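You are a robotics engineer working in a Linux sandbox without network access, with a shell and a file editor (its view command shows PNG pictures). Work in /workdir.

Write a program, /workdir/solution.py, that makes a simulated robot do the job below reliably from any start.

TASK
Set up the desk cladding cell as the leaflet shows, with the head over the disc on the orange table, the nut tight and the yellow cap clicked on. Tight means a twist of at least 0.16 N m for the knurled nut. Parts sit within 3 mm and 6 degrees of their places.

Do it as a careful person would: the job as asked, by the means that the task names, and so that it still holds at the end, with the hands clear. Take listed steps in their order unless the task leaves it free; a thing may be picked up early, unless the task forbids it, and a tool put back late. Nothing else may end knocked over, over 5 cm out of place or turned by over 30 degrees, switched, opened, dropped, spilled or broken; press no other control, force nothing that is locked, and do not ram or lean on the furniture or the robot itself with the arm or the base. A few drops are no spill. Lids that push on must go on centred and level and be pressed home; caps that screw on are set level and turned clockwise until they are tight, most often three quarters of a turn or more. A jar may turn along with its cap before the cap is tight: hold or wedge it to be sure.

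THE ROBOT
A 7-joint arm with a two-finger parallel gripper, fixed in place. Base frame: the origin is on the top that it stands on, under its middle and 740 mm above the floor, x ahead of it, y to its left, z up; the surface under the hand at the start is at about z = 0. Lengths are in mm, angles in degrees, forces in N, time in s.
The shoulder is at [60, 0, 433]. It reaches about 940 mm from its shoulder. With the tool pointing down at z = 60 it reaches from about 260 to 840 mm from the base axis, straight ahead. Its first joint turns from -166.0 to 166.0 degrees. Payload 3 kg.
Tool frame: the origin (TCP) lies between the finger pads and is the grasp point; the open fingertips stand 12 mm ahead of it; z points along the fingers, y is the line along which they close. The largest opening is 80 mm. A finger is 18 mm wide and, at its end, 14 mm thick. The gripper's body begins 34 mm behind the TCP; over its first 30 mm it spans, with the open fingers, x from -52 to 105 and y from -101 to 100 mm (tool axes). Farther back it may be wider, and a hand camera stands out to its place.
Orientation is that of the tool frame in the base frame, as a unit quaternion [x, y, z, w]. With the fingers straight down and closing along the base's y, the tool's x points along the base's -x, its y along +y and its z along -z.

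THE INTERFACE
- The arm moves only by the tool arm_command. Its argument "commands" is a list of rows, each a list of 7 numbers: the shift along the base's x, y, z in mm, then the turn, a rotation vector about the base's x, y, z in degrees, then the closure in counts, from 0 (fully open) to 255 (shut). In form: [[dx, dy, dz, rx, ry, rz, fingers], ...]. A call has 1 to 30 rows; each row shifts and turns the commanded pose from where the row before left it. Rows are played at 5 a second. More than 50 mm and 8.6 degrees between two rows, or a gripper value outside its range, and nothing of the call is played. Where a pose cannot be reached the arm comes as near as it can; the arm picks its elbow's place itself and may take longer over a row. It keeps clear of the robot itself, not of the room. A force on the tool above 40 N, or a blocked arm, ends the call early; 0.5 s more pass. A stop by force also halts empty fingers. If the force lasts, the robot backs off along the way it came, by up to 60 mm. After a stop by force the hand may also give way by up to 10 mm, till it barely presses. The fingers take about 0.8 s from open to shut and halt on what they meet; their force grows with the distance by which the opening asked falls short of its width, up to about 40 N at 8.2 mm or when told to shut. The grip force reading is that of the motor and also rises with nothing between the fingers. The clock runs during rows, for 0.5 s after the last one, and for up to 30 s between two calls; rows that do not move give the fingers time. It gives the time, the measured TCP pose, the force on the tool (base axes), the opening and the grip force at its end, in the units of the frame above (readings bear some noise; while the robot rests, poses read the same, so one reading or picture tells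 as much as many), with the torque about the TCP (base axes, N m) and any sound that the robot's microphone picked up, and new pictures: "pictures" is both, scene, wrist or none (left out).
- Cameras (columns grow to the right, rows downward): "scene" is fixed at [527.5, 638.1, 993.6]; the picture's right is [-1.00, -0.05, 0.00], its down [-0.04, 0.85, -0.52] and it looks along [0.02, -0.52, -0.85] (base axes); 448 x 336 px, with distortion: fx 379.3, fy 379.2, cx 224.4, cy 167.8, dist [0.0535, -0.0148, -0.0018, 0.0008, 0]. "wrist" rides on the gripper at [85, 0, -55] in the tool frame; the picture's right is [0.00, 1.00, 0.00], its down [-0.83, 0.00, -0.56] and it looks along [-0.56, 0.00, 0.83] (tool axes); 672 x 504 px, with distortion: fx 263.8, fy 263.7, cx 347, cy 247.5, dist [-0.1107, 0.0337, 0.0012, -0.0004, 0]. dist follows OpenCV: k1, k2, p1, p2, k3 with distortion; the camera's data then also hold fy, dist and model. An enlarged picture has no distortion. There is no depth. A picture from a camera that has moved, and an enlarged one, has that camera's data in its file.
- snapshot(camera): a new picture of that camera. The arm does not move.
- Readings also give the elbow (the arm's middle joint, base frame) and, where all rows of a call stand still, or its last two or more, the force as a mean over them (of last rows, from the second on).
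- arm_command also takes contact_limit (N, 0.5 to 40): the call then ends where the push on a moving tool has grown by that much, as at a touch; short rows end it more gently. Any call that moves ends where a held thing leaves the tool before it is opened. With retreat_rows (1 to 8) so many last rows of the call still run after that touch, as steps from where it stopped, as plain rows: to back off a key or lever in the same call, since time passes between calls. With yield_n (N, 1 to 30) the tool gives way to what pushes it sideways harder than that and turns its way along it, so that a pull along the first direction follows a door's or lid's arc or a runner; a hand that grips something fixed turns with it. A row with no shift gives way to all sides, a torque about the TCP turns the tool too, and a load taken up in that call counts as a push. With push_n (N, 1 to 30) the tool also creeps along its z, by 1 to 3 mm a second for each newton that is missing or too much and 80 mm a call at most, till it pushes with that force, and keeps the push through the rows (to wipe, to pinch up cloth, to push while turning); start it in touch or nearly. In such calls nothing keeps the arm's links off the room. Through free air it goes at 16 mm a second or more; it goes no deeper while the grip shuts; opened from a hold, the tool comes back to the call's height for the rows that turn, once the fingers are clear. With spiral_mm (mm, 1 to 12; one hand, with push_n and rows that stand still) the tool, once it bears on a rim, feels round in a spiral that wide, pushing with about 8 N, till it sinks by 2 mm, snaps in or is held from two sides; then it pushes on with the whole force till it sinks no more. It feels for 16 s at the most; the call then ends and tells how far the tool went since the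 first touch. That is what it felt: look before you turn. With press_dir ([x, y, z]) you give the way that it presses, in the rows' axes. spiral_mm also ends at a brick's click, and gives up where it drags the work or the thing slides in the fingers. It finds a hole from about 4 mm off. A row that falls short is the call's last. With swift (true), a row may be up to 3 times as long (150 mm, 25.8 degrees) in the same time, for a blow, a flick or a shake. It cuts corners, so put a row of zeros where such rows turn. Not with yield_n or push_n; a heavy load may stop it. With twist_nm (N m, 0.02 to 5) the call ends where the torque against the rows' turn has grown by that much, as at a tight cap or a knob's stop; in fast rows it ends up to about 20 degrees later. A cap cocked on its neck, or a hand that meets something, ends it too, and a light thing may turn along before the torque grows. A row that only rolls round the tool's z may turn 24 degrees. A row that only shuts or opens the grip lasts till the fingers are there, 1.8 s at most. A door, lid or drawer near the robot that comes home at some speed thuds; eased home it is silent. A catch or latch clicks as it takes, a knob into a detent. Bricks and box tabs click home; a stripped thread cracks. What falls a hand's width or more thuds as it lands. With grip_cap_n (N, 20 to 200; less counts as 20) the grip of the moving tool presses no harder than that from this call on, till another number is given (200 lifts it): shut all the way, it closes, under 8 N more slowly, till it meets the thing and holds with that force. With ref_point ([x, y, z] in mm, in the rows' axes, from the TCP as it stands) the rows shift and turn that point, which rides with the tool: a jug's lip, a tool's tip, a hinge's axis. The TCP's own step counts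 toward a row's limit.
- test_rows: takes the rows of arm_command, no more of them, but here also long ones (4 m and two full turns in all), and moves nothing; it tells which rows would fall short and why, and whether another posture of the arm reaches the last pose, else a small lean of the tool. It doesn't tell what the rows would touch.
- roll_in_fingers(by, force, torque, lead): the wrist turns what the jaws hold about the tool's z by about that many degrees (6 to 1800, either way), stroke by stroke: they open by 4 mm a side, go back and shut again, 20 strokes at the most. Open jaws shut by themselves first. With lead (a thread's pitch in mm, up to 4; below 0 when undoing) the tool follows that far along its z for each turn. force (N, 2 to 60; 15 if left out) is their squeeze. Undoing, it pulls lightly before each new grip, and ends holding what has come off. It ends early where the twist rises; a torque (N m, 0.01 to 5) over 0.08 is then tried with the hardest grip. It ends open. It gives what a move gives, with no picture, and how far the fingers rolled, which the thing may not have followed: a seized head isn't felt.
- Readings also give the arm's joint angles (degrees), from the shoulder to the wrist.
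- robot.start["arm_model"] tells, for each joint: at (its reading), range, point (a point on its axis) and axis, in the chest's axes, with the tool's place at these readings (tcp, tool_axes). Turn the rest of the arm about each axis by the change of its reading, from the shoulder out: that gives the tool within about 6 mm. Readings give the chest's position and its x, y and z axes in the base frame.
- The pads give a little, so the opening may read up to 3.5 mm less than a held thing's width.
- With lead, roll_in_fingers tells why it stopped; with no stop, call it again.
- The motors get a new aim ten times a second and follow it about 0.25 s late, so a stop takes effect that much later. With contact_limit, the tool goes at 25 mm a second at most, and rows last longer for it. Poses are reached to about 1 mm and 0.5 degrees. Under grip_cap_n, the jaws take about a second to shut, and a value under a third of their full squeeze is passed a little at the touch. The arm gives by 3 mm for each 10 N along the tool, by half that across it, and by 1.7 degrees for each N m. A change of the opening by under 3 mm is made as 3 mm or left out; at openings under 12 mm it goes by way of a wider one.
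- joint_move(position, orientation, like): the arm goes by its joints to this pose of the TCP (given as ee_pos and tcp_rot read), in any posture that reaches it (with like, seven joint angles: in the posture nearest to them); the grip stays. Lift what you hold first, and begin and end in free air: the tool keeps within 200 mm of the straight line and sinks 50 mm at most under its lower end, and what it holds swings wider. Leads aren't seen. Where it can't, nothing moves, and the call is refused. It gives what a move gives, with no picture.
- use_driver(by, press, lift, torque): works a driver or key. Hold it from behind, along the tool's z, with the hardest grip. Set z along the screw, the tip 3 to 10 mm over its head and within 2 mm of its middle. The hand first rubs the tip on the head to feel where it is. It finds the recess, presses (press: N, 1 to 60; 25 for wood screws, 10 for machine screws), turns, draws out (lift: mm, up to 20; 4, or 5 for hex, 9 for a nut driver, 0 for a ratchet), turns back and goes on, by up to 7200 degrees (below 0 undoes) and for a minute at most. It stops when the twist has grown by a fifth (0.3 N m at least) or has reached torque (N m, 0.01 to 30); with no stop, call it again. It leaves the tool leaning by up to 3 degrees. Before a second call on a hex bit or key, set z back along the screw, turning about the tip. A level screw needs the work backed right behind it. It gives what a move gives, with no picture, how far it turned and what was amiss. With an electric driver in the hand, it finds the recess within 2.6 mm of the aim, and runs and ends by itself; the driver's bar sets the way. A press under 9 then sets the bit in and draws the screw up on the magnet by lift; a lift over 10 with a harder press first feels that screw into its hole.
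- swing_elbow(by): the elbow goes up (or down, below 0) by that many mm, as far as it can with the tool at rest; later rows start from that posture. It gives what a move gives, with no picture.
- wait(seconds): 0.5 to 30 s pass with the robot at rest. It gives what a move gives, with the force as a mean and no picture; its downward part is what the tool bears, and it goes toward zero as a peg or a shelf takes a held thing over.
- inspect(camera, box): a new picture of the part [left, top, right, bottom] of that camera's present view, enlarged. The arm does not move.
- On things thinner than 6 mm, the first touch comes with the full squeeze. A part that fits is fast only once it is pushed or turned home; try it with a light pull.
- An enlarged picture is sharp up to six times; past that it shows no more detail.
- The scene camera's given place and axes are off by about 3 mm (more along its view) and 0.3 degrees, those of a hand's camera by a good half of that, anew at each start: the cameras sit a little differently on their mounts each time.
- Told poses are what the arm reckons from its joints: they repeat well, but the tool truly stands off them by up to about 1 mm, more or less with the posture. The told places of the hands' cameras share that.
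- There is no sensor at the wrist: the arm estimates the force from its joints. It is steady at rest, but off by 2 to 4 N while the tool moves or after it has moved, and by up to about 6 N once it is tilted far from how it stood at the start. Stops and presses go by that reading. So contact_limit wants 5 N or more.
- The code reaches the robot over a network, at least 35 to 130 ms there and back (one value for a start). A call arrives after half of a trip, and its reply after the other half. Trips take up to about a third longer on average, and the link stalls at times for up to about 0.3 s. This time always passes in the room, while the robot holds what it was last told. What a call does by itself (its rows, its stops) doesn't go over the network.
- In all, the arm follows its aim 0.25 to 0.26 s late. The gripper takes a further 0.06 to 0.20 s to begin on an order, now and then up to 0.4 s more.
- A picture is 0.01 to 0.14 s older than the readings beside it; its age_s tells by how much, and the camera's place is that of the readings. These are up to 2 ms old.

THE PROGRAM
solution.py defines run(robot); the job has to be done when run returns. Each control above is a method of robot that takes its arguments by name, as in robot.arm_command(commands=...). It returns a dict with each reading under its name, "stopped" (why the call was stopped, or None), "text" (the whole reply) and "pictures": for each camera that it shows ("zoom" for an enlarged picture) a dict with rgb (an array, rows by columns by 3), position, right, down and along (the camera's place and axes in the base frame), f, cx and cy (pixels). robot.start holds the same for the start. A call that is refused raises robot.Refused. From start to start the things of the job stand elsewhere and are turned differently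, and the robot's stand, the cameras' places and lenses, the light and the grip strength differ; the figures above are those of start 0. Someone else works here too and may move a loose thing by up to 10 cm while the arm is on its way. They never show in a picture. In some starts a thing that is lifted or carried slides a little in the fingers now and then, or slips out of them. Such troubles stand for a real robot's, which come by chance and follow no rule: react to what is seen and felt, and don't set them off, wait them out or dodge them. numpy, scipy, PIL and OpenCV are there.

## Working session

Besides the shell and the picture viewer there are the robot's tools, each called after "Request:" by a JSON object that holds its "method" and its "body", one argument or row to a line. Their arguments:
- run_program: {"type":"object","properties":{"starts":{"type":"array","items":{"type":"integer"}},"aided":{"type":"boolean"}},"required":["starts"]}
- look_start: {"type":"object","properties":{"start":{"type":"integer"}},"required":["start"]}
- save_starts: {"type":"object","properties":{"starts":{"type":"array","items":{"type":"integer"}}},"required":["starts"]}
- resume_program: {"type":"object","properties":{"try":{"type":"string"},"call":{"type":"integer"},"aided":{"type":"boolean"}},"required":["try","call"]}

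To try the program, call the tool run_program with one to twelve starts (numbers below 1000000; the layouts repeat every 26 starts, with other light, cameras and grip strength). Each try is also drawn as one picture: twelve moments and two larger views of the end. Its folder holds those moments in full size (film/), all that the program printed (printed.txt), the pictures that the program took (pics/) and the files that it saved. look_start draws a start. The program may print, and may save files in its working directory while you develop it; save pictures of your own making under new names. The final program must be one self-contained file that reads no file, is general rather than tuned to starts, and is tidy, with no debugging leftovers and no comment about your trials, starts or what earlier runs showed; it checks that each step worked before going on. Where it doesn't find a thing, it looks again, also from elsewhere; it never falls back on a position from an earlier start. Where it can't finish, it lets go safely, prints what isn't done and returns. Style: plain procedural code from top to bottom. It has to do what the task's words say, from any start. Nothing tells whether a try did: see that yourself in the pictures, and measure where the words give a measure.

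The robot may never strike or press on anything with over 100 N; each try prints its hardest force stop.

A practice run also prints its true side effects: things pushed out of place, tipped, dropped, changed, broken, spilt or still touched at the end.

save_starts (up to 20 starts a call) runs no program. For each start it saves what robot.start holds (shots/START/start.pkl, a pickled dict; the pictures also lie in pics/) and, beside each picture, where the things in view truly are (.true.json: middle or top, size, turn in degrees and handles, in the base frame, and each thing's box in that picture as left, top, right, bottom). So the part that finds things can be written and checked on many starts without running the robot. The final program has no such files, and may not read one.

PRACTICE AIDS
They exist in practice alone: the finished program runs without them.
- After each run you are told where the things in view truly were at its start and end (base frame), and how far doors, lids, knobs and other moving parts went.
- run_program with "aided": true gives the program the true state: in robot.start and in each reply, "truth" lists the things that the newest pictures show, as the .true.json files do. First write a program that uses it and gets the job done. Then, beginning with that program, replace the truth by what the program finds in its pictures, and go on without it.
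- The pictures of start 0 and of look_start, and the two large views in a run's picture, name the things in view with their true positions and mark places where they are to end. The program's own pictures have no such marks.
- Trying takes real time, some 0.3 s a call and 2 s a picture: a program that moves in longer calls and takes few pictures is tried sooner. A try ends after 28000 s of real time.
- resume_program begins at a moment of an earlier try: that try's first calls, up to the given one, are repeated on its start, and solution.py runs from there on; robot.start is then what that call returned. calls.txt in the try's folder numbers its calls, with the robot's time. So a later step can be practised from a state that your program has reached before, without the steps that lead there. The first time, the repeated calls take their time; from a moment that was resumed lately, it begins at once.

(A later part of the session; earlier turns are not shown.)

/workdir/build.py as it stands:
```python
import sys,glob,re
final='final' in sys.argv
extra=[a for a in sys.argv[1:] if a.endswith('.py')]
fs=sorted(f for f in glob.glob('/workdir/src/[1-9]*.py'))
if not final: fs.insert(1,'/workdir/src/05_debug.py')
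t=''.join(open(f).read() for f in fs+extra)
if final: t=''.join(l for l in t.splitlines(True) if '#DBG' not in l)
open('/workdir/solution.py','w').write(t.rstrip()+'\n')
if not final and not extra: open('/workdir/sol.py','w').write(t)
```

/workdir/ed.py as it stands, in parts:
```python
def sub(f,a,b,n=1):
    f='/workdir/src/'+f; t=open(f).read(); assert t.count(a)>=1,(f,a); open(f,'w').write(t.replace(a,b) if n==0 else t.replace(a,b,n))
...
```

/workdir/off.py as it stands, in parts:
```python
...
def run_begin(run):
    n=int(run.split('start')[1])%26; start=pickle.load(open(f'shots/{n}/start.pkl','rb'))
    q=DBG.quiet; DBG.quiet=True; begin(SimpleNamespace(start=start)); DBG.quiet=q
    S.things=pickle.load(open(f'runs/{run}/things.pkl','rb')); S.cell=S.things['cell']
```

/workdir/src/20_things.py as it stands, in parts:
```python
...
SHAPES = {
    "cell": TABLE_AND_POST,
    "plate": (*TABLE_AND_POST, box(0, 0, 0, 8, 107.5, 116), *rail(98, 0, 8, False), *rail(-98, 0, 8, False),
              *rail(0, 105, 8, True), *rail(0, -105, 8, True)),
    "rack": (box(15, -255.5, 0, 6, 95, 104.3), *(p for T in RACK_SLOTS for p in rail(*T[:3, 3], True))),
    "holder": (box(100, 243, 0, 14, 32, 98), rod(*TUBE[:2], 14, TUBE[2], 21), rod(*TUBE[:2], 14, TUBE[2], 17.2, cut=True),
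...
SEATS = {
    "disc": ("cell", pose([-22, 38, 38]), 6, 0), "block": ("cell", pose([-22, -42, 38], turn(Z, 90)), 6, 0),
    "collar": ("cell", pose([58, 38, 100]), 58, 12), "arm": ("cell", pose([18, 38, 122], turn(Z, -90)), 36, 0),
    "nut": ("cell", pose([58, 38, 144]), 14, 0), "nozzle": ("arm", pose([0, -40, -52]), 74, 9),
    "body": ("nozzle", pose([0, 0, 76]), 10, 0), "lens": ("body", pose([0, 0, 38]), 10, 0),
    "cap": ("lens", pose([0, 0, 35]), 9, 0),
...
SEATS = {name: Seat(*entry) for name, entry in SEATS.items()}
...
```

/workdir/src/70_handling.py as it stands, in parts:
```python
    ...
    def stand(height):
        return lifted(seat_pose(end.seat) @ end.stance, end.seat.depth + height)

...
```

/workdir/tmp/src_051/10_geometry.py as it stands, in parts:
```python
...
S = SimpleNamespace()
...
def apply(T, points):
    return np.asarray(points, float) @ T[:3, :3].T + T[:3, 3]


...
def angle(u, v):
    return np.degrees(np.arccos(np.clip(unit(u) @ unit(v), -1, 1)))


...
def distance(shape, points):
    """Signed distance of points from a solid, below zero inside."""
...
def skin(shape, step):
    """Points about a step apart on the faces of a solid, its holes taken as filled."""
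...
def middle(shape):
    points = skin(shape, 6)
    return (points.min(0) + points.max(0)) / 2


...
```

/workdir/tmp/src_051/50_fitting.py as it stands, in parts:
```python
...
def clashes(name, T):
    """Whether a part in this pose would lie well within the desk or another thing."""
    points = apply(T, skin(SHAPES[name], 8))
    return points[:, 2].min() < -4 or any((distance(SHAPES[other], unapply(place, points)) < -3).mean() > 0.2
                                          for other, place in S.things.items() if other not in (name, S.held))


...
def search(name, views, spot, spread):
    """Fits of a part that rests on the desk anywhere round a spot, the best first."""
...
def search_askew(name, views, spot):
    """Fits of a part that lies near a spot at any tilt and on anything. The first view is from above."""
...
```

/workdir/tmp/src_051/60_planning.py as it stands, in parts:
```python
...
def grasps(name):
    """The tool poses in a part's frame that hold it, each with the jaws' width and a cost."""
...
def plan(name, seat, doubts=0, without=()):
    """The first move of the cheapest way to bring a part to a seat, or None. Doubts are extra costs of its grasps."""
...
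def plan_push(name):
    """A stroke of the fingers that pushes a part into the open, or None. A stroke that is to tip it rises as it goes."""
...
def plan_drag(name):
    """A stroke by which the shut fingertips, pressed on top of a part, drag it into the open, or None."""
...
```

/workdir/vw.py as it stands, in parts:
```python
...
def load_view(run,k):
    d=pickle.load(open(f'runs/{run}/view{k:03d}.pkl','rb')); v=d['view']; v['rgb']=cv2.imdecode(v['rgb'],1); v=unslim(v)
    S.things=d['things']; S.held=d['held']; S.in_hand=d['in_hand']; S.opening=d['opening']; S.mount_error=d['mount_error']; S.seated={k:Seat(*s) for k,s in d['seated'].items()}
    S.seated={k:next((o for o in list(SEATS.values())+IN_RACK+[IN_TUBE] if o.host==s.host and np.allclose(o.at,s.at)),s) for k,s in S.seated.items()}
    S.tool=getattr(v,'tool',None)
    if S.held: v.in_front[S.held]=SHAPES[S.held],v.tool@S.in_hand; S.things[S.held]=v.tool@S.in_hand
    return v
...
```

```bash
cd /workdir && for s in 155 158; do grep -E "RESULT|true up" runs/055_start$s/log.txt | sed 's/^\[[^]]*\]//' | sed 's/\.0\([],]\)/\1/g' | cut -c1-240; done; cat src/50_fitting.py
```

```text
 true up [   1.59   -3.04 -105.86] [-21.96  37.57 143.96] [-2.5  6.3  1.9]
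 true up [  -0.85    0.85 -105.86] [-21.86  37.56 143.96] [0.2 2.7 0.6]
 RESULT body body [-0.37 -0.61] [[549, 141, 111], [548, 141, 168]] TRUE-EST [0.2 0.5 0.2] tilt 1/1.1
 true up [   2.03   -1.06 -144.84] [-20.74  37.37 183.34] [-3.4  2.9  0.4]
 true up [  -0.54    0.83 -143.94] [-20.89  37.45 183.34] [-2.1  1.5 -0.5]
 RESULT lens lens [-1.56 -0.18] [[549, 141, 111], [548, 141, 168], [548, 142, 204]] TRUE-EST [ 0.8  0.4 -0.4] tilt 1/1.3
 RESULT cap lens [-1.6 -0.5] [[549, 141, 111], [548, 141, 168], [547, 142, 204], [547, 142, 226]] TRUE-EST [ 0.   0.6 -0.1] tilt 1/1.2
 true up [   0.21   -1.7  -106.41] [-21.03  37.6  144.31] [-0.5  3.2 -0.7]
 true up [  -0.12    0.92 -105.91] [-20.93  37.72 144.21] [ 0.1  1.2 -0.1]
 RESULT body body [ 0.53 -0.02] [[288, -289, 111], [288, -289, 168]] TRUE-EST [ 0.3 -0.6  0.1] tilt 1/0.7
 true up [   0.     -1.29 -145.3 ] [-20.89  37.6  182.8 ] [0.2 0.2 0.3]
 true up [   0.59    1.23 -144.4 ] [-21.31  38.07 182.6 ] [ 0.  -0.7  0. ]
 RESULT lens lens [-0.29  0.27] [[288, -289, 111], [288, -288, 168], [288, -288, 204]] TRUE-EST [ 0.  -0.4 -0.3] tilt 1/1.1
 RESULT cap lens [-0.54  0.19] [[288, -289, 111], [288, -288, 168], [288, -288, 204], [288, -287, 226]] TRUE-EST [ 0.1 -0.7 -0. ] tilt 1/1.0


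# ---------------------------------------------------------------- fitting solids to pictures

def outline(name, T):
    return apply(T, skin(SHAPES[name], 12))


def in_sight(view, name, points):
    """Which points lie in the picture with no other known thing in front of them."""
    eye = view.T[:3, 3]
    pixels = project(view, points)
    keep = in_picture(view, pixels)
    if view.mask is not None and keep.any():
        keep &= sample(view.mask, pixels)[:, 0] > 0.5
    ignored = SHEETS + ROOM + [S.held] + (FIXED if name in FIXED else ["cell"])
    others = {other: (SHAPES[other], T) for other, T in S.things.items() if other not in ignored}
    for other, (shape, T) in {**others, **view.in_front}.items():
        if other != name and keep.any():
            ray, offset = unit(points - eye), apply(T, middle(shape)) - eye
            near = keep & (np.linalg.norm(np.cross(ray, offset), axis=1) < radius(shape) + 1)
            keep[near] = ~hidden(shape, unapply(T, points[near]), unapply(T, eye))
    return keep


def edges_in_view(view, name, T):
    """The edges of a thing that a view should show. Of a sheet only the outline counts."""
    shape, eye = SHAPES[name], unapply(T, view.T[:3, 3])
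    points, directions = edges(shape, eye, np.clip(radius(shape) / 25, 1, 4))
    keep = in_sight(view, name, apply(T, points))
    if name in SHEETS:
        outward = points - middle(shape)
        on_face = np.abs(outward) > skin(shape, 6).max(0) - middle(shape) - 0.01
        keep &= (on_face & (outward * (eye - points) > 0)).sum(1) < 2
    return points[keep], directions[keep]


def copies(name, views):
    """Copies of the views to fit a thing to. A sheet is also told from the bright rails behind it by hue alone."""
    return [SimpleNamespace(**{**vars(view), "soft": soft, "first": view.T}) for view in views
            for soft in ([view.soft / view.soft.sum(2, keepdims=True)] if name in SHEETS else []) + [view.soft]]


def edge_offsets(view, points, directions, reach):
    """For each edge point: the way across the edge, how far that way the picture's edge lies, and its clearness."""
    across = unit(np.cross(points - view.T[:3, 3], directions))
    pitch = max(np.median(unapply(view.T, points)[:, 2]) / view.f, reach / 25, 0.12)
    reach = max(reach, 1.5 * pitch)
    steps = pitch * np.arange(-int(reach / pitch) - 2, int(reach / pitch) + 3)
    here = project(view, points)
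    sideways, along = project(view, points + across) - here, project(view, points + directions * 1.5 * pitch) - here
    profile = sum(sample(view.soft, (here + k * along)[:, None] + steps[:, None] * sideways[:, None]) for k in (-1, 0, 1))
    slope = np.linalg.norm(profile[:, 2:] - profile[:, :-2], axis=2) / profile.mean((1, 2))[:, None]
    before, peak, after, steps = slope[:, :-2], slope[:, 1:-1], slope[:, 2:], steps[2:-2]
    score = (peak >= before) * (peak > after) * (peak > 0.045) * np.minimum(peak, 0.4) * np.exp(-3 * (steps / reach) ** 2)
    best = np.arange(len(points)), score.argmax(1)
    between = 0.5 * (before - after)[best] / (before - 2 * peak + after - 1e-6)[best]
    offset = steps[best[1]] + pitch * np.clip(between, -0.5, 0.5)
    return across, offset, (score[best] > 0) * np.minimum(peak[best] / 0.12, 1) / (1 + (2.5 * offset / reach) ** 2) ** 2


def levers(points, across, centre):
    """How the edges move across themselves with a shift and with a turn, in degrees, about a centre."""
    return np.concatenate([across, np.radians(np.cross(points - centre, across))], 1)


def fit(name, guess, views, doubt, reach=4, axes=np.eye(3), slack=0.15, mount_doubt=0.001):
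    """The pose T that best explains the views, with the share and the surplus length of edges that they confirm.

    doubt tells how far the guess may be off in shifts along, and turns about, the given axes. Each view's
    camera may be off by the slack, and all of them alike by mount_doubt; that error is given too.
    """
    views, frame = copies(name, views), np.kron(np.eye(2), axes)
    camera_doubt = np.kron([max(slack, view.slack) for view in views] + [mount_doubt], [1, 1, 1, 0.1, 0.1, 0.1])
    prior = block_diag(np.diag(camera_doubt ** -2.0), frame @ np.diag(np.asarray(doubt, float) ** -2) @ frame.T)
    centre, steps, T = apply(guess, middle(SHAPES[name])), np.zeros((len(views) + 2, 6)), guess
    for k, reach in enumerate(np.geomspace(reach, 0.7, 9 if reach < 7 else 15)):
        if k % 3 == 0:
            outlines = [edges_in_view(view, name, T) for view in views]
        normal, pull, shown = prior.copy(), -prior @ steps.ravel(), []
        for i, (view, (points, directions)) in enumerate(zip(views, outlines)):
            if len(points) > 20:
                world = apply(T, points)
                across, offset, weight = edge_offsets(view, world, directions @ T[:3, :3].T, reach)
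                shown.append(np.sqrt(weight))
                J = np.zeros((len(points), len(steps), 6))
                J[:, i] = J[:, -2] = -levers(unapply(view.T, world), across @ view.T[:3, :3], 0)
                J[:, -1] = levers(world, across, centre + steps[-1, :3])
                J, weight = J.reshape(len(points), -1), 2 * weight / max(reach, 1)
                normal, pull = normal + J.T @ (J * weight[:, None]), pull + J.T @ (weight * offset)
        steps += np.linalg.solve(normal, pull).reshape(-1, 6)
        T = about(centre, steps[-1]) @ guess
        for view, step in zip(views, steps):
            view.T = view.first @ nudge(step + steps[-2])
    newest = shown[-1].mean() if shown else 0
    shown = np.concatenate(shown + [np.zeros(5)])
    return SimpleNamespace(T=T, share=shown.mean(), newest=newest, surplus=(shown - 0.45).sum(), mount_error=steps[-2])


def scan(name, T, views, frame, spans, count=3):
    """The poses near T whose edges match the views best. Spans list shifts along, and turns about, a frame's axes."""
    steps = np.array(list(product(*map(np.atleast_1d, spans))), float)
    turns, score = turn(steps[:, 3:], 1).astype(np.float32), np.zeros(len(steps))
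    for view in copies(name, views):
        points, directions = edges_in_view(view, name, T)
        some = slice(None, None, 1 + len(points) // 200)
        points, directions = apply(T, points[some]), directions[some] @ T[:3, :3].T
        across = 0.9 * unit(np.cross(points - view.T[:3, 3], directions))
        view.T = np.linalg.inv(frame) @ view.T
        for first in range(0, len(steps) * (len(points) > 20), 2000):
            batch = slice(first, first + 2000)
            a, b = (sample(view.soft, project(view, unapply(frame, points + side) @ turns[batch].transpose(0, 2, 1)
                                              + steps[batch, None, :3])) for side in (across, -across))
            score[batch] += np.minimum(np.linalg.norm(a - b, axis=2) / (a + b).sum(2), 0.06).mean(1)
    found, leverage = [], np.repeat([1, np.radians(radius(SHAPES[name]))], 3)
    for _ in range(count):
        best = steps[score.argmax()]
        found.append(frame @ nudge(best) @ np.linalg.inv(frame) @ T)
        score[np.linalg.norm((steps - best) * leverage, axis=1) < 3] = -1
    return found


def tint(values):
    """Redness and blueness of logarithmic colours."""
    return values[..., 0] - values[..., 1], values[..., 2] - values[..., 1]


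def has_colour(name, values):
    """Which of some logarithmic colours are a thing's."""
    measures = *tint(values), values.mean(-1)
    return np.all([(low <= value) & (value <= high) for value, (low, high) in zip(measures, COLOURS[name])], 0)


def colour_fits(name, T, views):
    """Whether the views show the part's colour where it would stand."""
    shape, colours = SHAPES[name], []
    surface = skin(shape, 4)[np.abs(distance(shape, skin(shape, 4))) < 0.2]
    for view in views:
        points = apply(T, surface[~hidden(shape, surface, unapply(T, view.T[:3, 3]))])
        points = points[in_sight(view, name, points)]
        if len(points):
            colours.append(np.log(sample(view.soft, project(view, points)) / view.level))
    return bool(colours) and has_colour(name, np.median(np.concatenate(colours), 0))


def register(views, name, doubt):
    """Corrects the pose of views from the scene's camera by a thing whose own pose is known."""
    place, span, results = S.things[name], np.arange(-3 * doubt, 3.1 * doubt, 0.75), []
    for seen in [place] + scan(name, place, views, views[0].T, [span, span, 0, 0, 0, 0]):
        T = place @ np.linalg.inv(seen) @ views[0].T
        shifted = [SimpleNamespace(**{**vars(view), "T": T, "slack": 0}) for view in views]
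        result = fit(name, place, shifted, [0.01] * 6, 2, slack=0.01, mount_doubt=doubt)
        T = T @ nudge(result.mount_error)
        shift = np.linalg.norm((unapply(T, place[:3, 3]) - unapply(views[0].T, place[:3, 3]))[:2])
        results.append((result.share - 0.03 * shift / doubt, T))
    merit, T = max(results, key=lambda result: result[0])
    log("register", name, merit, unapply(T, S.things[name][:3, 3]) - unapply(views[0].T, S.things[name][:3, 3]), [round(float(r[0]), 2) for r in results])  #DBG
    if merit > 0.38:
        for view in views:
            view.T = T


# ---------------------------------------------------------------- searching

def resting(name, rotation, spot=(0, 0)):
    """The pose of a part that lies on the desk, turned so, with its middle over a spot."""
    centre = rotation @ middle(SHAPES[name])
    return pose([spot[0] - centre[0], spot[1] - centre[1], -(skin(SHAPES[name], 2) @ rotation[2]).min()], rotation)


def upended(name, T):
    return T @ about(middle(SHAPES[name]), [0, 0, 0, 0, 180, 0])


def uncovered(view, without):
    """The view, with a mask of the pixels in which no known thing stands."""
    mask = np.pad(np.ones(np.subtract(view.rgb.shape[:2], 8), np.float32), 4)
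    solids = {name: (SHAPES[name], T) for name, T in S.things.items() if name not in without}
    for shape, T in {**solids, **view.in_front}.values():
        for piece in shape:
            points = apply(T, skin((piece[:-1] + (False,),), 12))
            points = points[unapply(view.T, points)[:, 2] > 0.3 * np.linalg.norm(points - view.T[:3, 3], axis=1)]
            if len(points):
                cv2.fillConvexPoly(mask, cv2.convexHull(project(view, points).astype(np.int32)), 0)
    return SimpleNamespace(**{**vars(view), "mask": cv2.erode(mask, np.ones((7, 7)))})


def level_grid(spot, spread, height):
    span = np.arange(-spread, spread, 2.0)
    return np.stack(np.broadcast_arrays(spot[0] + span, spot[1] + span[:, None], height), -1)


def peaks(scores, least, apart):
    """The indices of the local maxima of a grid of scores, the highest first."""
    tops = np.argwhere((scores > least) & (scores == cv2.dilate(scores, np.ones((apart, apart)))))
    return sorted(map(tuple, tops), key=lambda top: -scores[top])


def edge_map(views, places):
    """The edges that the views show on a level grid of places, as complex numbers."""
    total, weights = 0, 1e-6
    for view in views:
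        pixels, rays = project(view, places), unit(view.T[:3, 3] - places)
        blur = 0.7 * view.f / (view.T[2, 3] - places[0, 0, 2])
        flat = np.log(sample(cv2.GaussianBlur(view.soft, (0, 0), blur), pixels))
        field = ((cv2.Scharr(flat, -1, 0, 1) - 1j * cv2.Scharr(flat, -1, 1, 0)) ** 2).sum(2) / 32 ** 2
        weight = sample(view.mask, pixels)[..., 0] * (rays @ view.T[:3, 2] < 0) * rays[..., 2] ** 10
        total, weights = total + weight * field / (np.abs(field) + 0.06 ** 2), weights + weight
    return gaussian_filter(total / weights, 0.6).astype(np.complex64)


def likely_poses(name, stance, views, spot, spread):
    """Scores and poses round a spot at which the upper edges of a thing in this stance match the views, the best first."""
    points, directions = edges(SHAPES[name], unapply(stance, Z * 1e5), 1.5)
    points, directions = apply(stance, points), directions @ stance[:3, :3].T
    level = np.abs(directions[:, 2]) < 0.75
    height = np.percentile(points[level, 2], 55, method="nearest")
    keep = level & (np.abs(points[:, 2] - height) < 14)
    points, directions = points[keep] @ [1, 1j, 0], directions[keep] @ [1, 1j, 0]
    places = level_grid(spot, spread, height)
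    spectrum = fft2(edge_map(views, places))
    standing = name in ROUND and abs(stance[2, 2]) > 0.99
    yaws = np.linspace(0, 360, 1 if standing else 24 + int(np.abs(points).max()), endpoint=False)
    scores = []
    for spin in np.exp(1j * np.radians(yaws)):
        pattern, at = np.zeros(spectrum.shape, np.complex64), np.round(points * spin / 2)
        np.add.at(pattern, (at.imag.astype(int), at.real.astype(int)), (directions * spin) ** 2 / len(points))
        scores.append(ifft2(spectrum * fft2(pattern).conj()).real)
    best, which = np.max(scores, 0), np.argmax(scores, 0)
    return [(best[top] * len(points) ** 0.3, pose(places[top] * [1, 1, 0], turn(Z, yaws[which[top]])) @ stance)
            for top in peaks(best, 0.2, 7)[:30]]


def novelties(views, earlier, spot, spread):
    """Places at which the views show edges that earlier views from the same poses did not, the plainest first."""
    places, gain = level_grid(spot, spread, 20), 0
    for view, old in zip(views, earlier):
        view = uncovered(view, FIXED)
        now, then = (edge_map([SimpleNamespace(**{**vars(one), "mask": view.mask})], places) for one in (view, old))
        gain = np.maximum(gain, gaussian_filter(np.maximum(np.minimum(np.abs(now - then), np.abs(now)) - 0.25, 0), 6))
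    DBG.gain = gain  #DBG
    log("novelties", [(places[top][:2].round(), round(float(gain[top]), 3)) for top in peaks(gain, 0.01, 25)[:6]])  #DBG
    return [places[top] for top in peaks(gain, 0.12, 25)]


def clashes(name, T):
    """Whether a part in this pose would lie well within the desk or another thing."""
    points = apply(T, skin(SHAPES[name], 8))
    return points[:, 2].min() < -4 or any((distance(SHAPES[other], unapply(place, points)) < -3).mean() > 0.2
                                          for other, place in S.things.items() if other not in (name, S.held))


def settle(name, guess, views, masked):
    """The best fit near a rough guess. It has to hold both with and without the edges of other things."""
    lean, centre = 0.3 if abs(guess[2, 2]) > 0.99 else 5, apply(guess, middle(SHAPES[name]))

    def refined(T):
        return fit(name, T, masked, [8, 8, lean if len(views) > 1 else 0.3, lean, lean, 8], 5, slack=0.7)

    best = refined(guess)
    if best.share > 0.15 and lean > 1:
        spans = np.arange(-14, 15, 2), np.arange(-14, 15, 2), 0, 0, 0, np.arange(-12, 13, 6)
        others = [T for yaw in (0, 90, 180, 270)
                  for T in scan(name, about(centre, [0, 0, 0, 0, 0, yaw]) @ guess, masked, pose(centre), spans, 1 if yaw else 3)]
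        best = max(best, *map(refined, others + [best.T]), key=lambda result: result.surplus)
    if best.share > 0.35:
        best = min(best, fit(name, best.T, views, [0.1] * 6, 2, slack=0.7), key=lambda result: result.share)
    log("   cand", name, apply(best.T, middle(SHAPES[name])), "tilt", round(angle(best.T[:3, 2], Z)), round(best.share, 2), round(best.surplus))  #DBG
    return best


def search(name, views, spot, spread):
    """Fits of a part that rests on the desk anywhere round a spot, the best first."""
    found = []
    for rest in RESTS[name] + LEANING.get(name, []):
        masked = [uncovered(view, (name, "holder" if rest == UPRIGHT else "")) for view in views]
        guesses = (T for _, T in likely_poses(name, resting(name, turn(rest, 1)), masked, spot, spread)
                   if colour_fits(name, T, views) and not clashes(name, T))
        results = [settle(name, T, views, masked) for T in islice(guesses, 3)]
        found += [result for result in results if result.share > 0.36 and colour_fits(name, result.T, views)]
        found.sort(key=lambda result: -result.surplus)
        if found and is_plain(found[0]):
            break
    return found


def tilts(name):
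    """Rotations that bring each side of a part to the top, about 20 degrees apart."""
    for polar in range(0, 91 if name in REVERSIBLE + list(MARKS) else 181, 15 if name in ROUND else 18):
        count = 1 if name in ROUND else max(1, 4 * round(4 * np.sin(np.radians(polar))))
        for azimuth in np.arange(count) * 360 / count:
            yield turn(Y, polar) @ turn(Z, azimuth)


def search_askew(name, views, spot):
    """Fits of a part that lies near a spot at any tilt and on anything. The first view is from above."""
    shape, ground, above = SHAPES[name], height_map(), [uncovered(views[0], [*FIXED, *S.seated])]
    levels = np.arange(spot[2], max(spot[2], ground.roomy[map_index(spot)]) + 20, 30)
    stands = [pose(Z * level - rotation @ middle(shape), rotation) for rotation in tilts(name) for level in levels]
    guesses = [guess for stand in stands for guess in likely_poses(name, stand, above, spot, 40 + round(radius(shape)))[:6]]
    guesses = (T for _, T in sorted(guesses, key=lambda guess: -guess[0])
               if np.linalg.norm((apply(T, middle(shape)) - spot)[:2]) < 30 + radius(shape) / 2 and colour_fits(name, T, views[:1]))
    for guess in islice(guesses, 20):
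        centre, near = apply(guess, middle(shape)), (-1.5, 0, 1.5)
        along_ray = pose(centre, swing(Z, views[0].T[:3, 3] - centre))
        (T,) = scan(name, guess, views, along_ray, [near, near, np.arange(-24, 25, 3), (-8, 0, 8), (-8, 0, 8), 0], 1)
        for reach in 5, 3:
            result = fit(name, T, views, [6, 6, 6, 12, 12, 12], reach, slack=0.4)
            T = result.T
        result.T = upended(name, T) if name in REVERSIBLE and T[2, 2] < 0 else T
        log("   cand", name, apply(T, middle(shape)), "tilt", round(angle(guess[:3, 2], Z)), round(angle(T[:3, 2], Z)), round(result.share, 2), round(result.surplus), headroom(ground.wide, T[None], skin(shape, 4))[0])  #DBG
        if headroom(ground.wide, T[None], skin(shape, 4))[0] < 4 and any(colour_fits(name, T, [view]) for view in views):
            yield result


def search_guard(views, spot):
    """A fit of the guard in any pose near a spot. Random poses are bred to cover its colour in all the views."""
    face = np.array(list(product(range(-80, 81, 10), [0], range(-22, 23, 11))), np.float32)
    votes = [np.pad(has_colour("guard", np.log(view.soft))[1:-1, 1:-1] - np.float32(0.35), 1) for view in views]
    steps = S.chance.normal([*spot, 0, 0, 0], [30, 30, 30, 90, 90, 90], (6000, 6))
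    for scale in np.geomspace(20, 0.4, 30):
        turns, score = turn(steps[:, 3:], 1).astype(np.float32), 0
        points = face @ turns.transpose(0, 2, 1) + steps[:, None, :3]
        for view, vote in zip(views, votes):
            ray = view.T[:3, 3] - steps[:, :3]
            area = (np.abs((unit(ray) * turns[:, :, 1]).sum(1)) + 0.07) / (ray ** 2).sum(1)
            score = score + area * sample(vote, project(view, points)).mean((1, 2))
        best = steps[score.argsort()[-60:]]
        steps = np.concatenate([best, S.chance.normal(np.repeat(best, 20, 0), scale)])
    result = fit("guard", nudge(best[-1]) @ pose(-middle(SHAPES["guard"])), views, [6] * 6, 6, slack=0.4)
    result = fit("guard", result.T, views, [6] * 6, 3, slack=0.4)
    log("   cand guard", best[-1, :3], apply(result.T, middle(SHAPES["guard"])), "normal", result.T[:3, 1], round(result.share, 2), round(result.surplus))  #DBG
    result.T = upended("guard", result.T) if result.T[2, 2] < 0 else result.T
    return result


def is_plain(result):
    return result.T[2, 2] > 0.99 and result.share > 0.52 and result.surplus > 20


def find_leaflet(views):
    """Tries poses behind the holder for the one whose outline parts warm paper from what is round it."""
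    shifts = np.stack(np.meshgrid(np.arange(130, 330, 6), np.arange(200, 480, 8), 0), -1).reshape(-1, 1, 3)
    foot, side = np.linspace(-200, 200, 20), np.linspace(10, 200, 8)
    best, guess = -np.inf, None
    for yaw in np.arange(-21, 22, 1.5):
        lean, score = pose(rotation=turn(Z, yaw) @ turn(Y, 27)), 0
        rims = np.array([[(0, y, inset) for y in foot] + [(0, s * (210 - inset), z) for z in side for s in (-1, 1)]
                         for inset in (4, -5)])
        points = apply(S.things["cell"], apply(lean, rims)[:, None] + shifts)
        for view in views:
            pixels = project(view, points)
            inner, outer = np.log(sample(view.soft, pixels)) @ [1, 0, -0.6]
            score = score + (np.clip(inner - outer, -0.1, 0.1) * in_picture(view, pixels).all(0)).sum(1)
        if score.max() > best:
            best, guess = score.max(), S.things["cell"] @ pose(shifts[score.argmax(), 0]) @ lean
    return fit("leaflet", guess, views, [5, 5, 0.1, 0.1, 0.1, 1], slack=0.7).T


def patch_of(name, view, height, least_area):
    """Where the largest patch of a thing's colour lies if it is at that height, or None if it is too small."""
    coloured = has_colour(name, np.log(view.soft)) & (True if view.mask is None else view.mask > 0)
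    count, _, stats, centres = cv2.connectedComponentsWithStats(coloured.astype(np.uint8))
    if count < 2:
        return None
    largest = 1 + stats[1:, cv2.CC_STAT_AREA].argmax()
    ray = view.T[:3, :3] @ [*((centres[largest] - view.centre) / view.f), 1]
    depth = (height - view.T[2, 3]) / min(ray[2], -0.1)
    log("patch", name, view.T[:3, 3] + ray * depth, stats[largest, cv2.CC_STAT_AREA] * (depth / view.f) ** 2)  #DBG
    return view.T[:3, 3] + ray * depth if stats[largest, cv2.CC_STAT_AREA] * (depth / view.f) ** 2 > least_area else None


def find_cell(view):
    spot = patch_of("cell", view, 44, 2500)
    guesses = [] if spot is None else likely_poses("cell", pose(), [uncovered(view, FIXED)], spot, 200)
    results = [fit("cell", T, [view], [9, 9, 0.3, 0.3, 0.3, 5], 6, slack=2) for _, T in guesses[:3]]
    log("cell", spot, [(round(r.share, 2), round(r.surplus)) for r in results])  #DBG
    return max((r for r in results if r.share > 0.5), key=lambda r: r.surplus, default=None)
```

View /workdir/tmp/m.png

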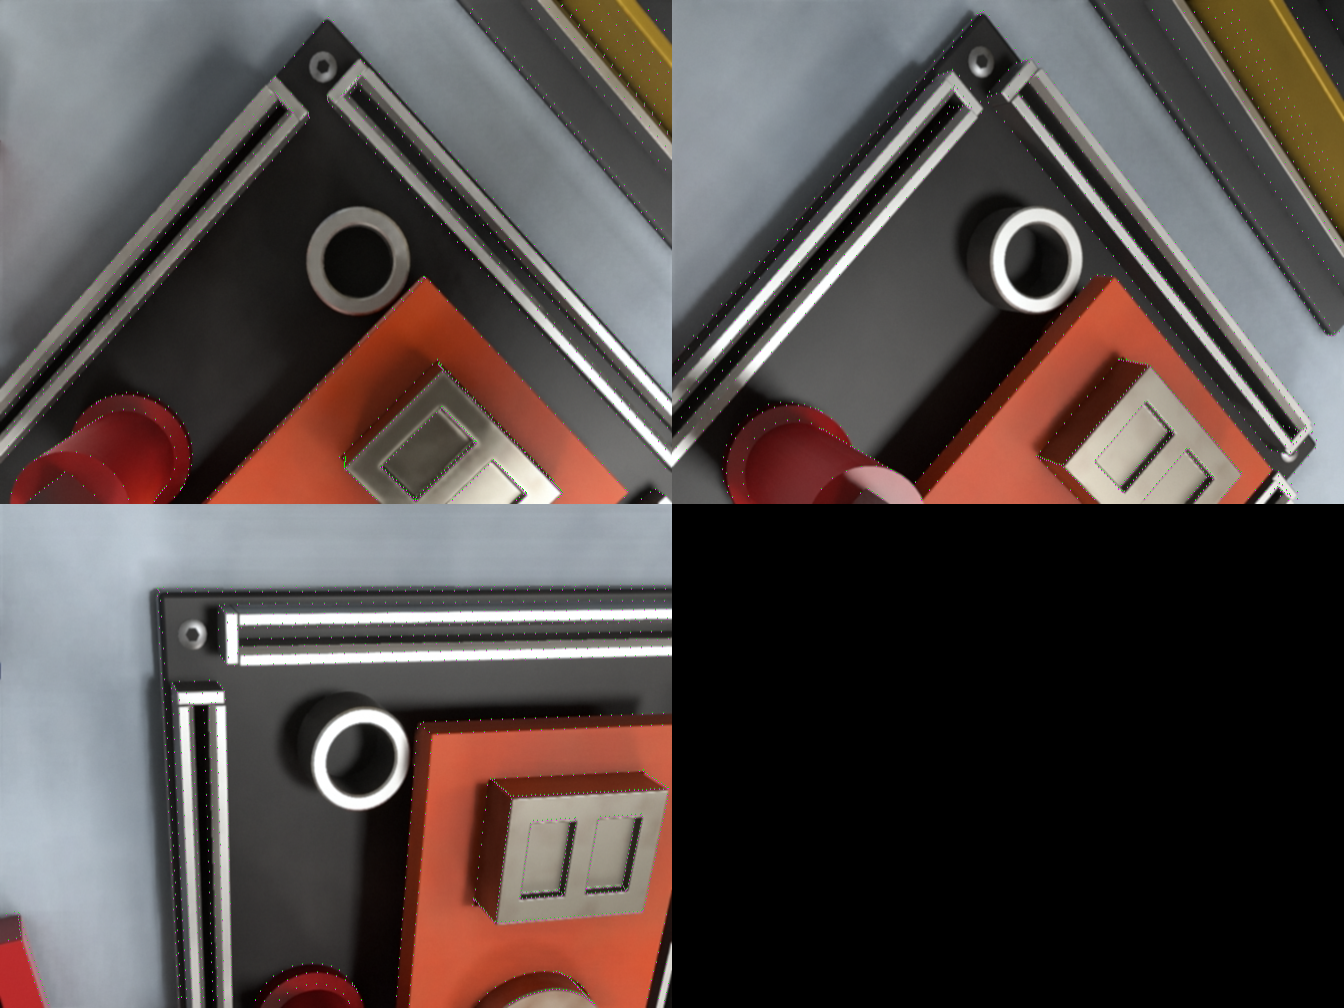

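```bash
cd /workdir && cat vw.py && cat > tmp/e1.py <<'EOF'
from ed import sub
sub('50_fitting.py', '''    """Whether the views show the part's colour where it would stand."""
    shape, colours = SHAPES[name], []
    surface = skin(shape, 4)[np.abs(distance(shape, skin(shape, 4))) < 0.2]
''', '''    """Whether the views show the part's colour where it would stand. A raised collar's sides mirror what is under it."""
    shape, colours = SHAPES[name], []
    surface = skin(shape, 4)[np.abs(distance(shape, skin(shape, 4))) < 0.2]
    if name == "collar" and T[2, 2] > 0.95 and T[2, 3] > 5:
        surface = surface[surface[:, 2] > surface[:, 2].max() - 1]
''')
EOF
PYTHONPATH=. python3 tmp/e1.py; python3 build.py; ls t*.py | tail -8; grep -l "search_askew" t*.py
```

```text
from off import *
# usage: vw.py run out scale n1 n2 ... : draws the model over saved views
def load_view(run,k):
    d=pickle.load(open(f'runs/{run}/view{k:03d}.pkl','rb')); v=d['view']; v['rgb']=cv2.imdecode(v['rgb'],1); v=unslim(v)
    S.things=d['things']; S.held=d['held']; S.in_hand=d['in_hand']; S.opening=d['opening']; S.mount_error=d['mount_error']; S.seated={k:Seat(*s) for k,s in d['seated'].items()}
    S.seated={k:next((o for o in list(SEATS.values())+IN_RACK+[IN_TUBE] if o.host==s.host and np.allclose(o.at,s.at)),s) for k,s in S.seated.items()}
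    S.tool=getattr(v,'tool',None)
    if S.held: v.in_front[S.held]=SHAPES[S.held],v.tool@S.in_hand; S.things[S.held]=v.tool@S.in_hand
    return v
if __name__=='__main__':
    run=sys.argv[1]; run_begin(run); ims=[]
    for k in sys.argv[2:]:
        v=load_view(run,int(k)); ims.append(cv2.resize(draw(v,S.things if "+" not in k else {}),(672,504)))
    ims+=[ims[0]*0]*(len(ims)%2)
    cv2.imwrite('tmp/m.png',np.vstack([np.hstack(ims[i:i+2]) for i in range(0,len(ims),2)])); print(ims[0].shape)
t65.py
t66.py
t67.py
t68.py
t7.py
t8.py
t9.py
tri.py
t34.py
```

```bash
cd /workdir && cat > t69.py <<'EOF'
from vw import *
run='050_start396'; run_begin(run)
views=[load_view(run,k) for k in (64,65,66)]
S.things.pop('collar',None)
spot=np.array([492.,-19,20]); name='collar'
found=[*search(name, views, spot, 70), *search_askew(name, views, spot)]
print([(round(float(r.share),2),round(r.surplus),apply(r.T,middle(SHAPES[name])).round(1),round(angle(r.T[:3,2],Z)),clashes(name,r.T)) for r in found])
if found:
    best=max(found,key=lambda r:r.surplus).T
    S.things[name]=best
    import time; t=time.time()
    S.joints=np.radians([0,0,0,110,0,70,0.]); S.tool=views[-1].tool; S.aim=S.tool
    m=plan(name,SEATS[name],np.zeros(len(grasps(name)[0]))); print('plan',bool(m),time.time()-t)
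    if not m: print('push',bool(plan_push(name)),'drag',bool(plan_drag(name)))
EOF
timeout 170 python3 t69.py 2>&1 | tail -8 | cut -c1-900
```

```text
[0s 1r]    cand collar [436.47 -48.41  17.18] tilt 90 0.01 -219
[0s 1r]    cand collar [447.81 -69.17  16.27] tilt 89 0.01 -208
[0s 1r]    cand collar [437.01 -57.25  17.37] tilt 90 0.01 -213
[0s 2r]    cand collar [486.86 -17.14  18.02] tilt 15 2 0.57 88 -37.61
[(0.57, 88, array([486.9, -17.1,  18. ]), 2, False)]
plan False 15.808895826339722
[0s 52r] drag collar [486.86 -23.92  43.03] [39.85  3.49  0.  ] lean 10.0 0.69
push False drag True
```

```bash
cd /workdir; cp -r src tmp/src_056; python3 build.py final && python3 -m py_compile solution.py && grep -n -i "dbg\|debug\|log(" solution.py | grep -v "np.log" | head; diff tmp/solution_051.py solution.py; python3 -m pyflakes solution.py 2>/dev/null | head
```

```text
316,317c316,317
< # The arm sags in its play and the nut drags it round; the head's parts are drawn so far past the disc's middle against that.
< TOWARD_POST = {"body": 1.5, "lens": 2, "cap": 3}
---
> # The arm sags in its play and the nut drags it round; the head's parts are left so far past the disc's middle against that.
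> TOWARD_POST = {"body": 1, "lens": 0.6}
881c881
<     """Whether the views show the part's colour where it would stand."""
---
>     """Whether the views show the part's colour where it would stand. A raised collar's sides mirror what is under it."""
883a884,885
>     if name == "collar" and T[2, 2] > 0.95 and T[2, 3] > 5:
>         surface = surface[surface[:, 2] > surface[:, 2].max() - 1]
1576,1578c1578,1582
<     """Shifts the head by the held part, within the play of its joints, so that it comes to rest over the disc."""
<     shift = apply(seat_pose(SEATS["disc"]), TOWARD_POST[S.held] * X) - (S.tool @ S.in_hand)[:3, 3]
<     play([[*np.clip(shift[:2], -6, 6) / 2, 0, 0, 0, 0]] * 2)
---
>     """Draws the head over the disc by the held part, within the play of its joints, and lets it settle back gently."""
>     for beyond in 1.2, 0:
>         tool = S.tool if beyond else S.aim
>         shift = apply(seat_pose(SEATS["disc"]), (TOWARD_POST[S.held] + beyond) * X) - (tool @ S.in_hand)[:3, 3]
>         play([[*np.clip(shift[:2], -6, 6) / 3, 0, 0, 0, 0]] * 3)
```

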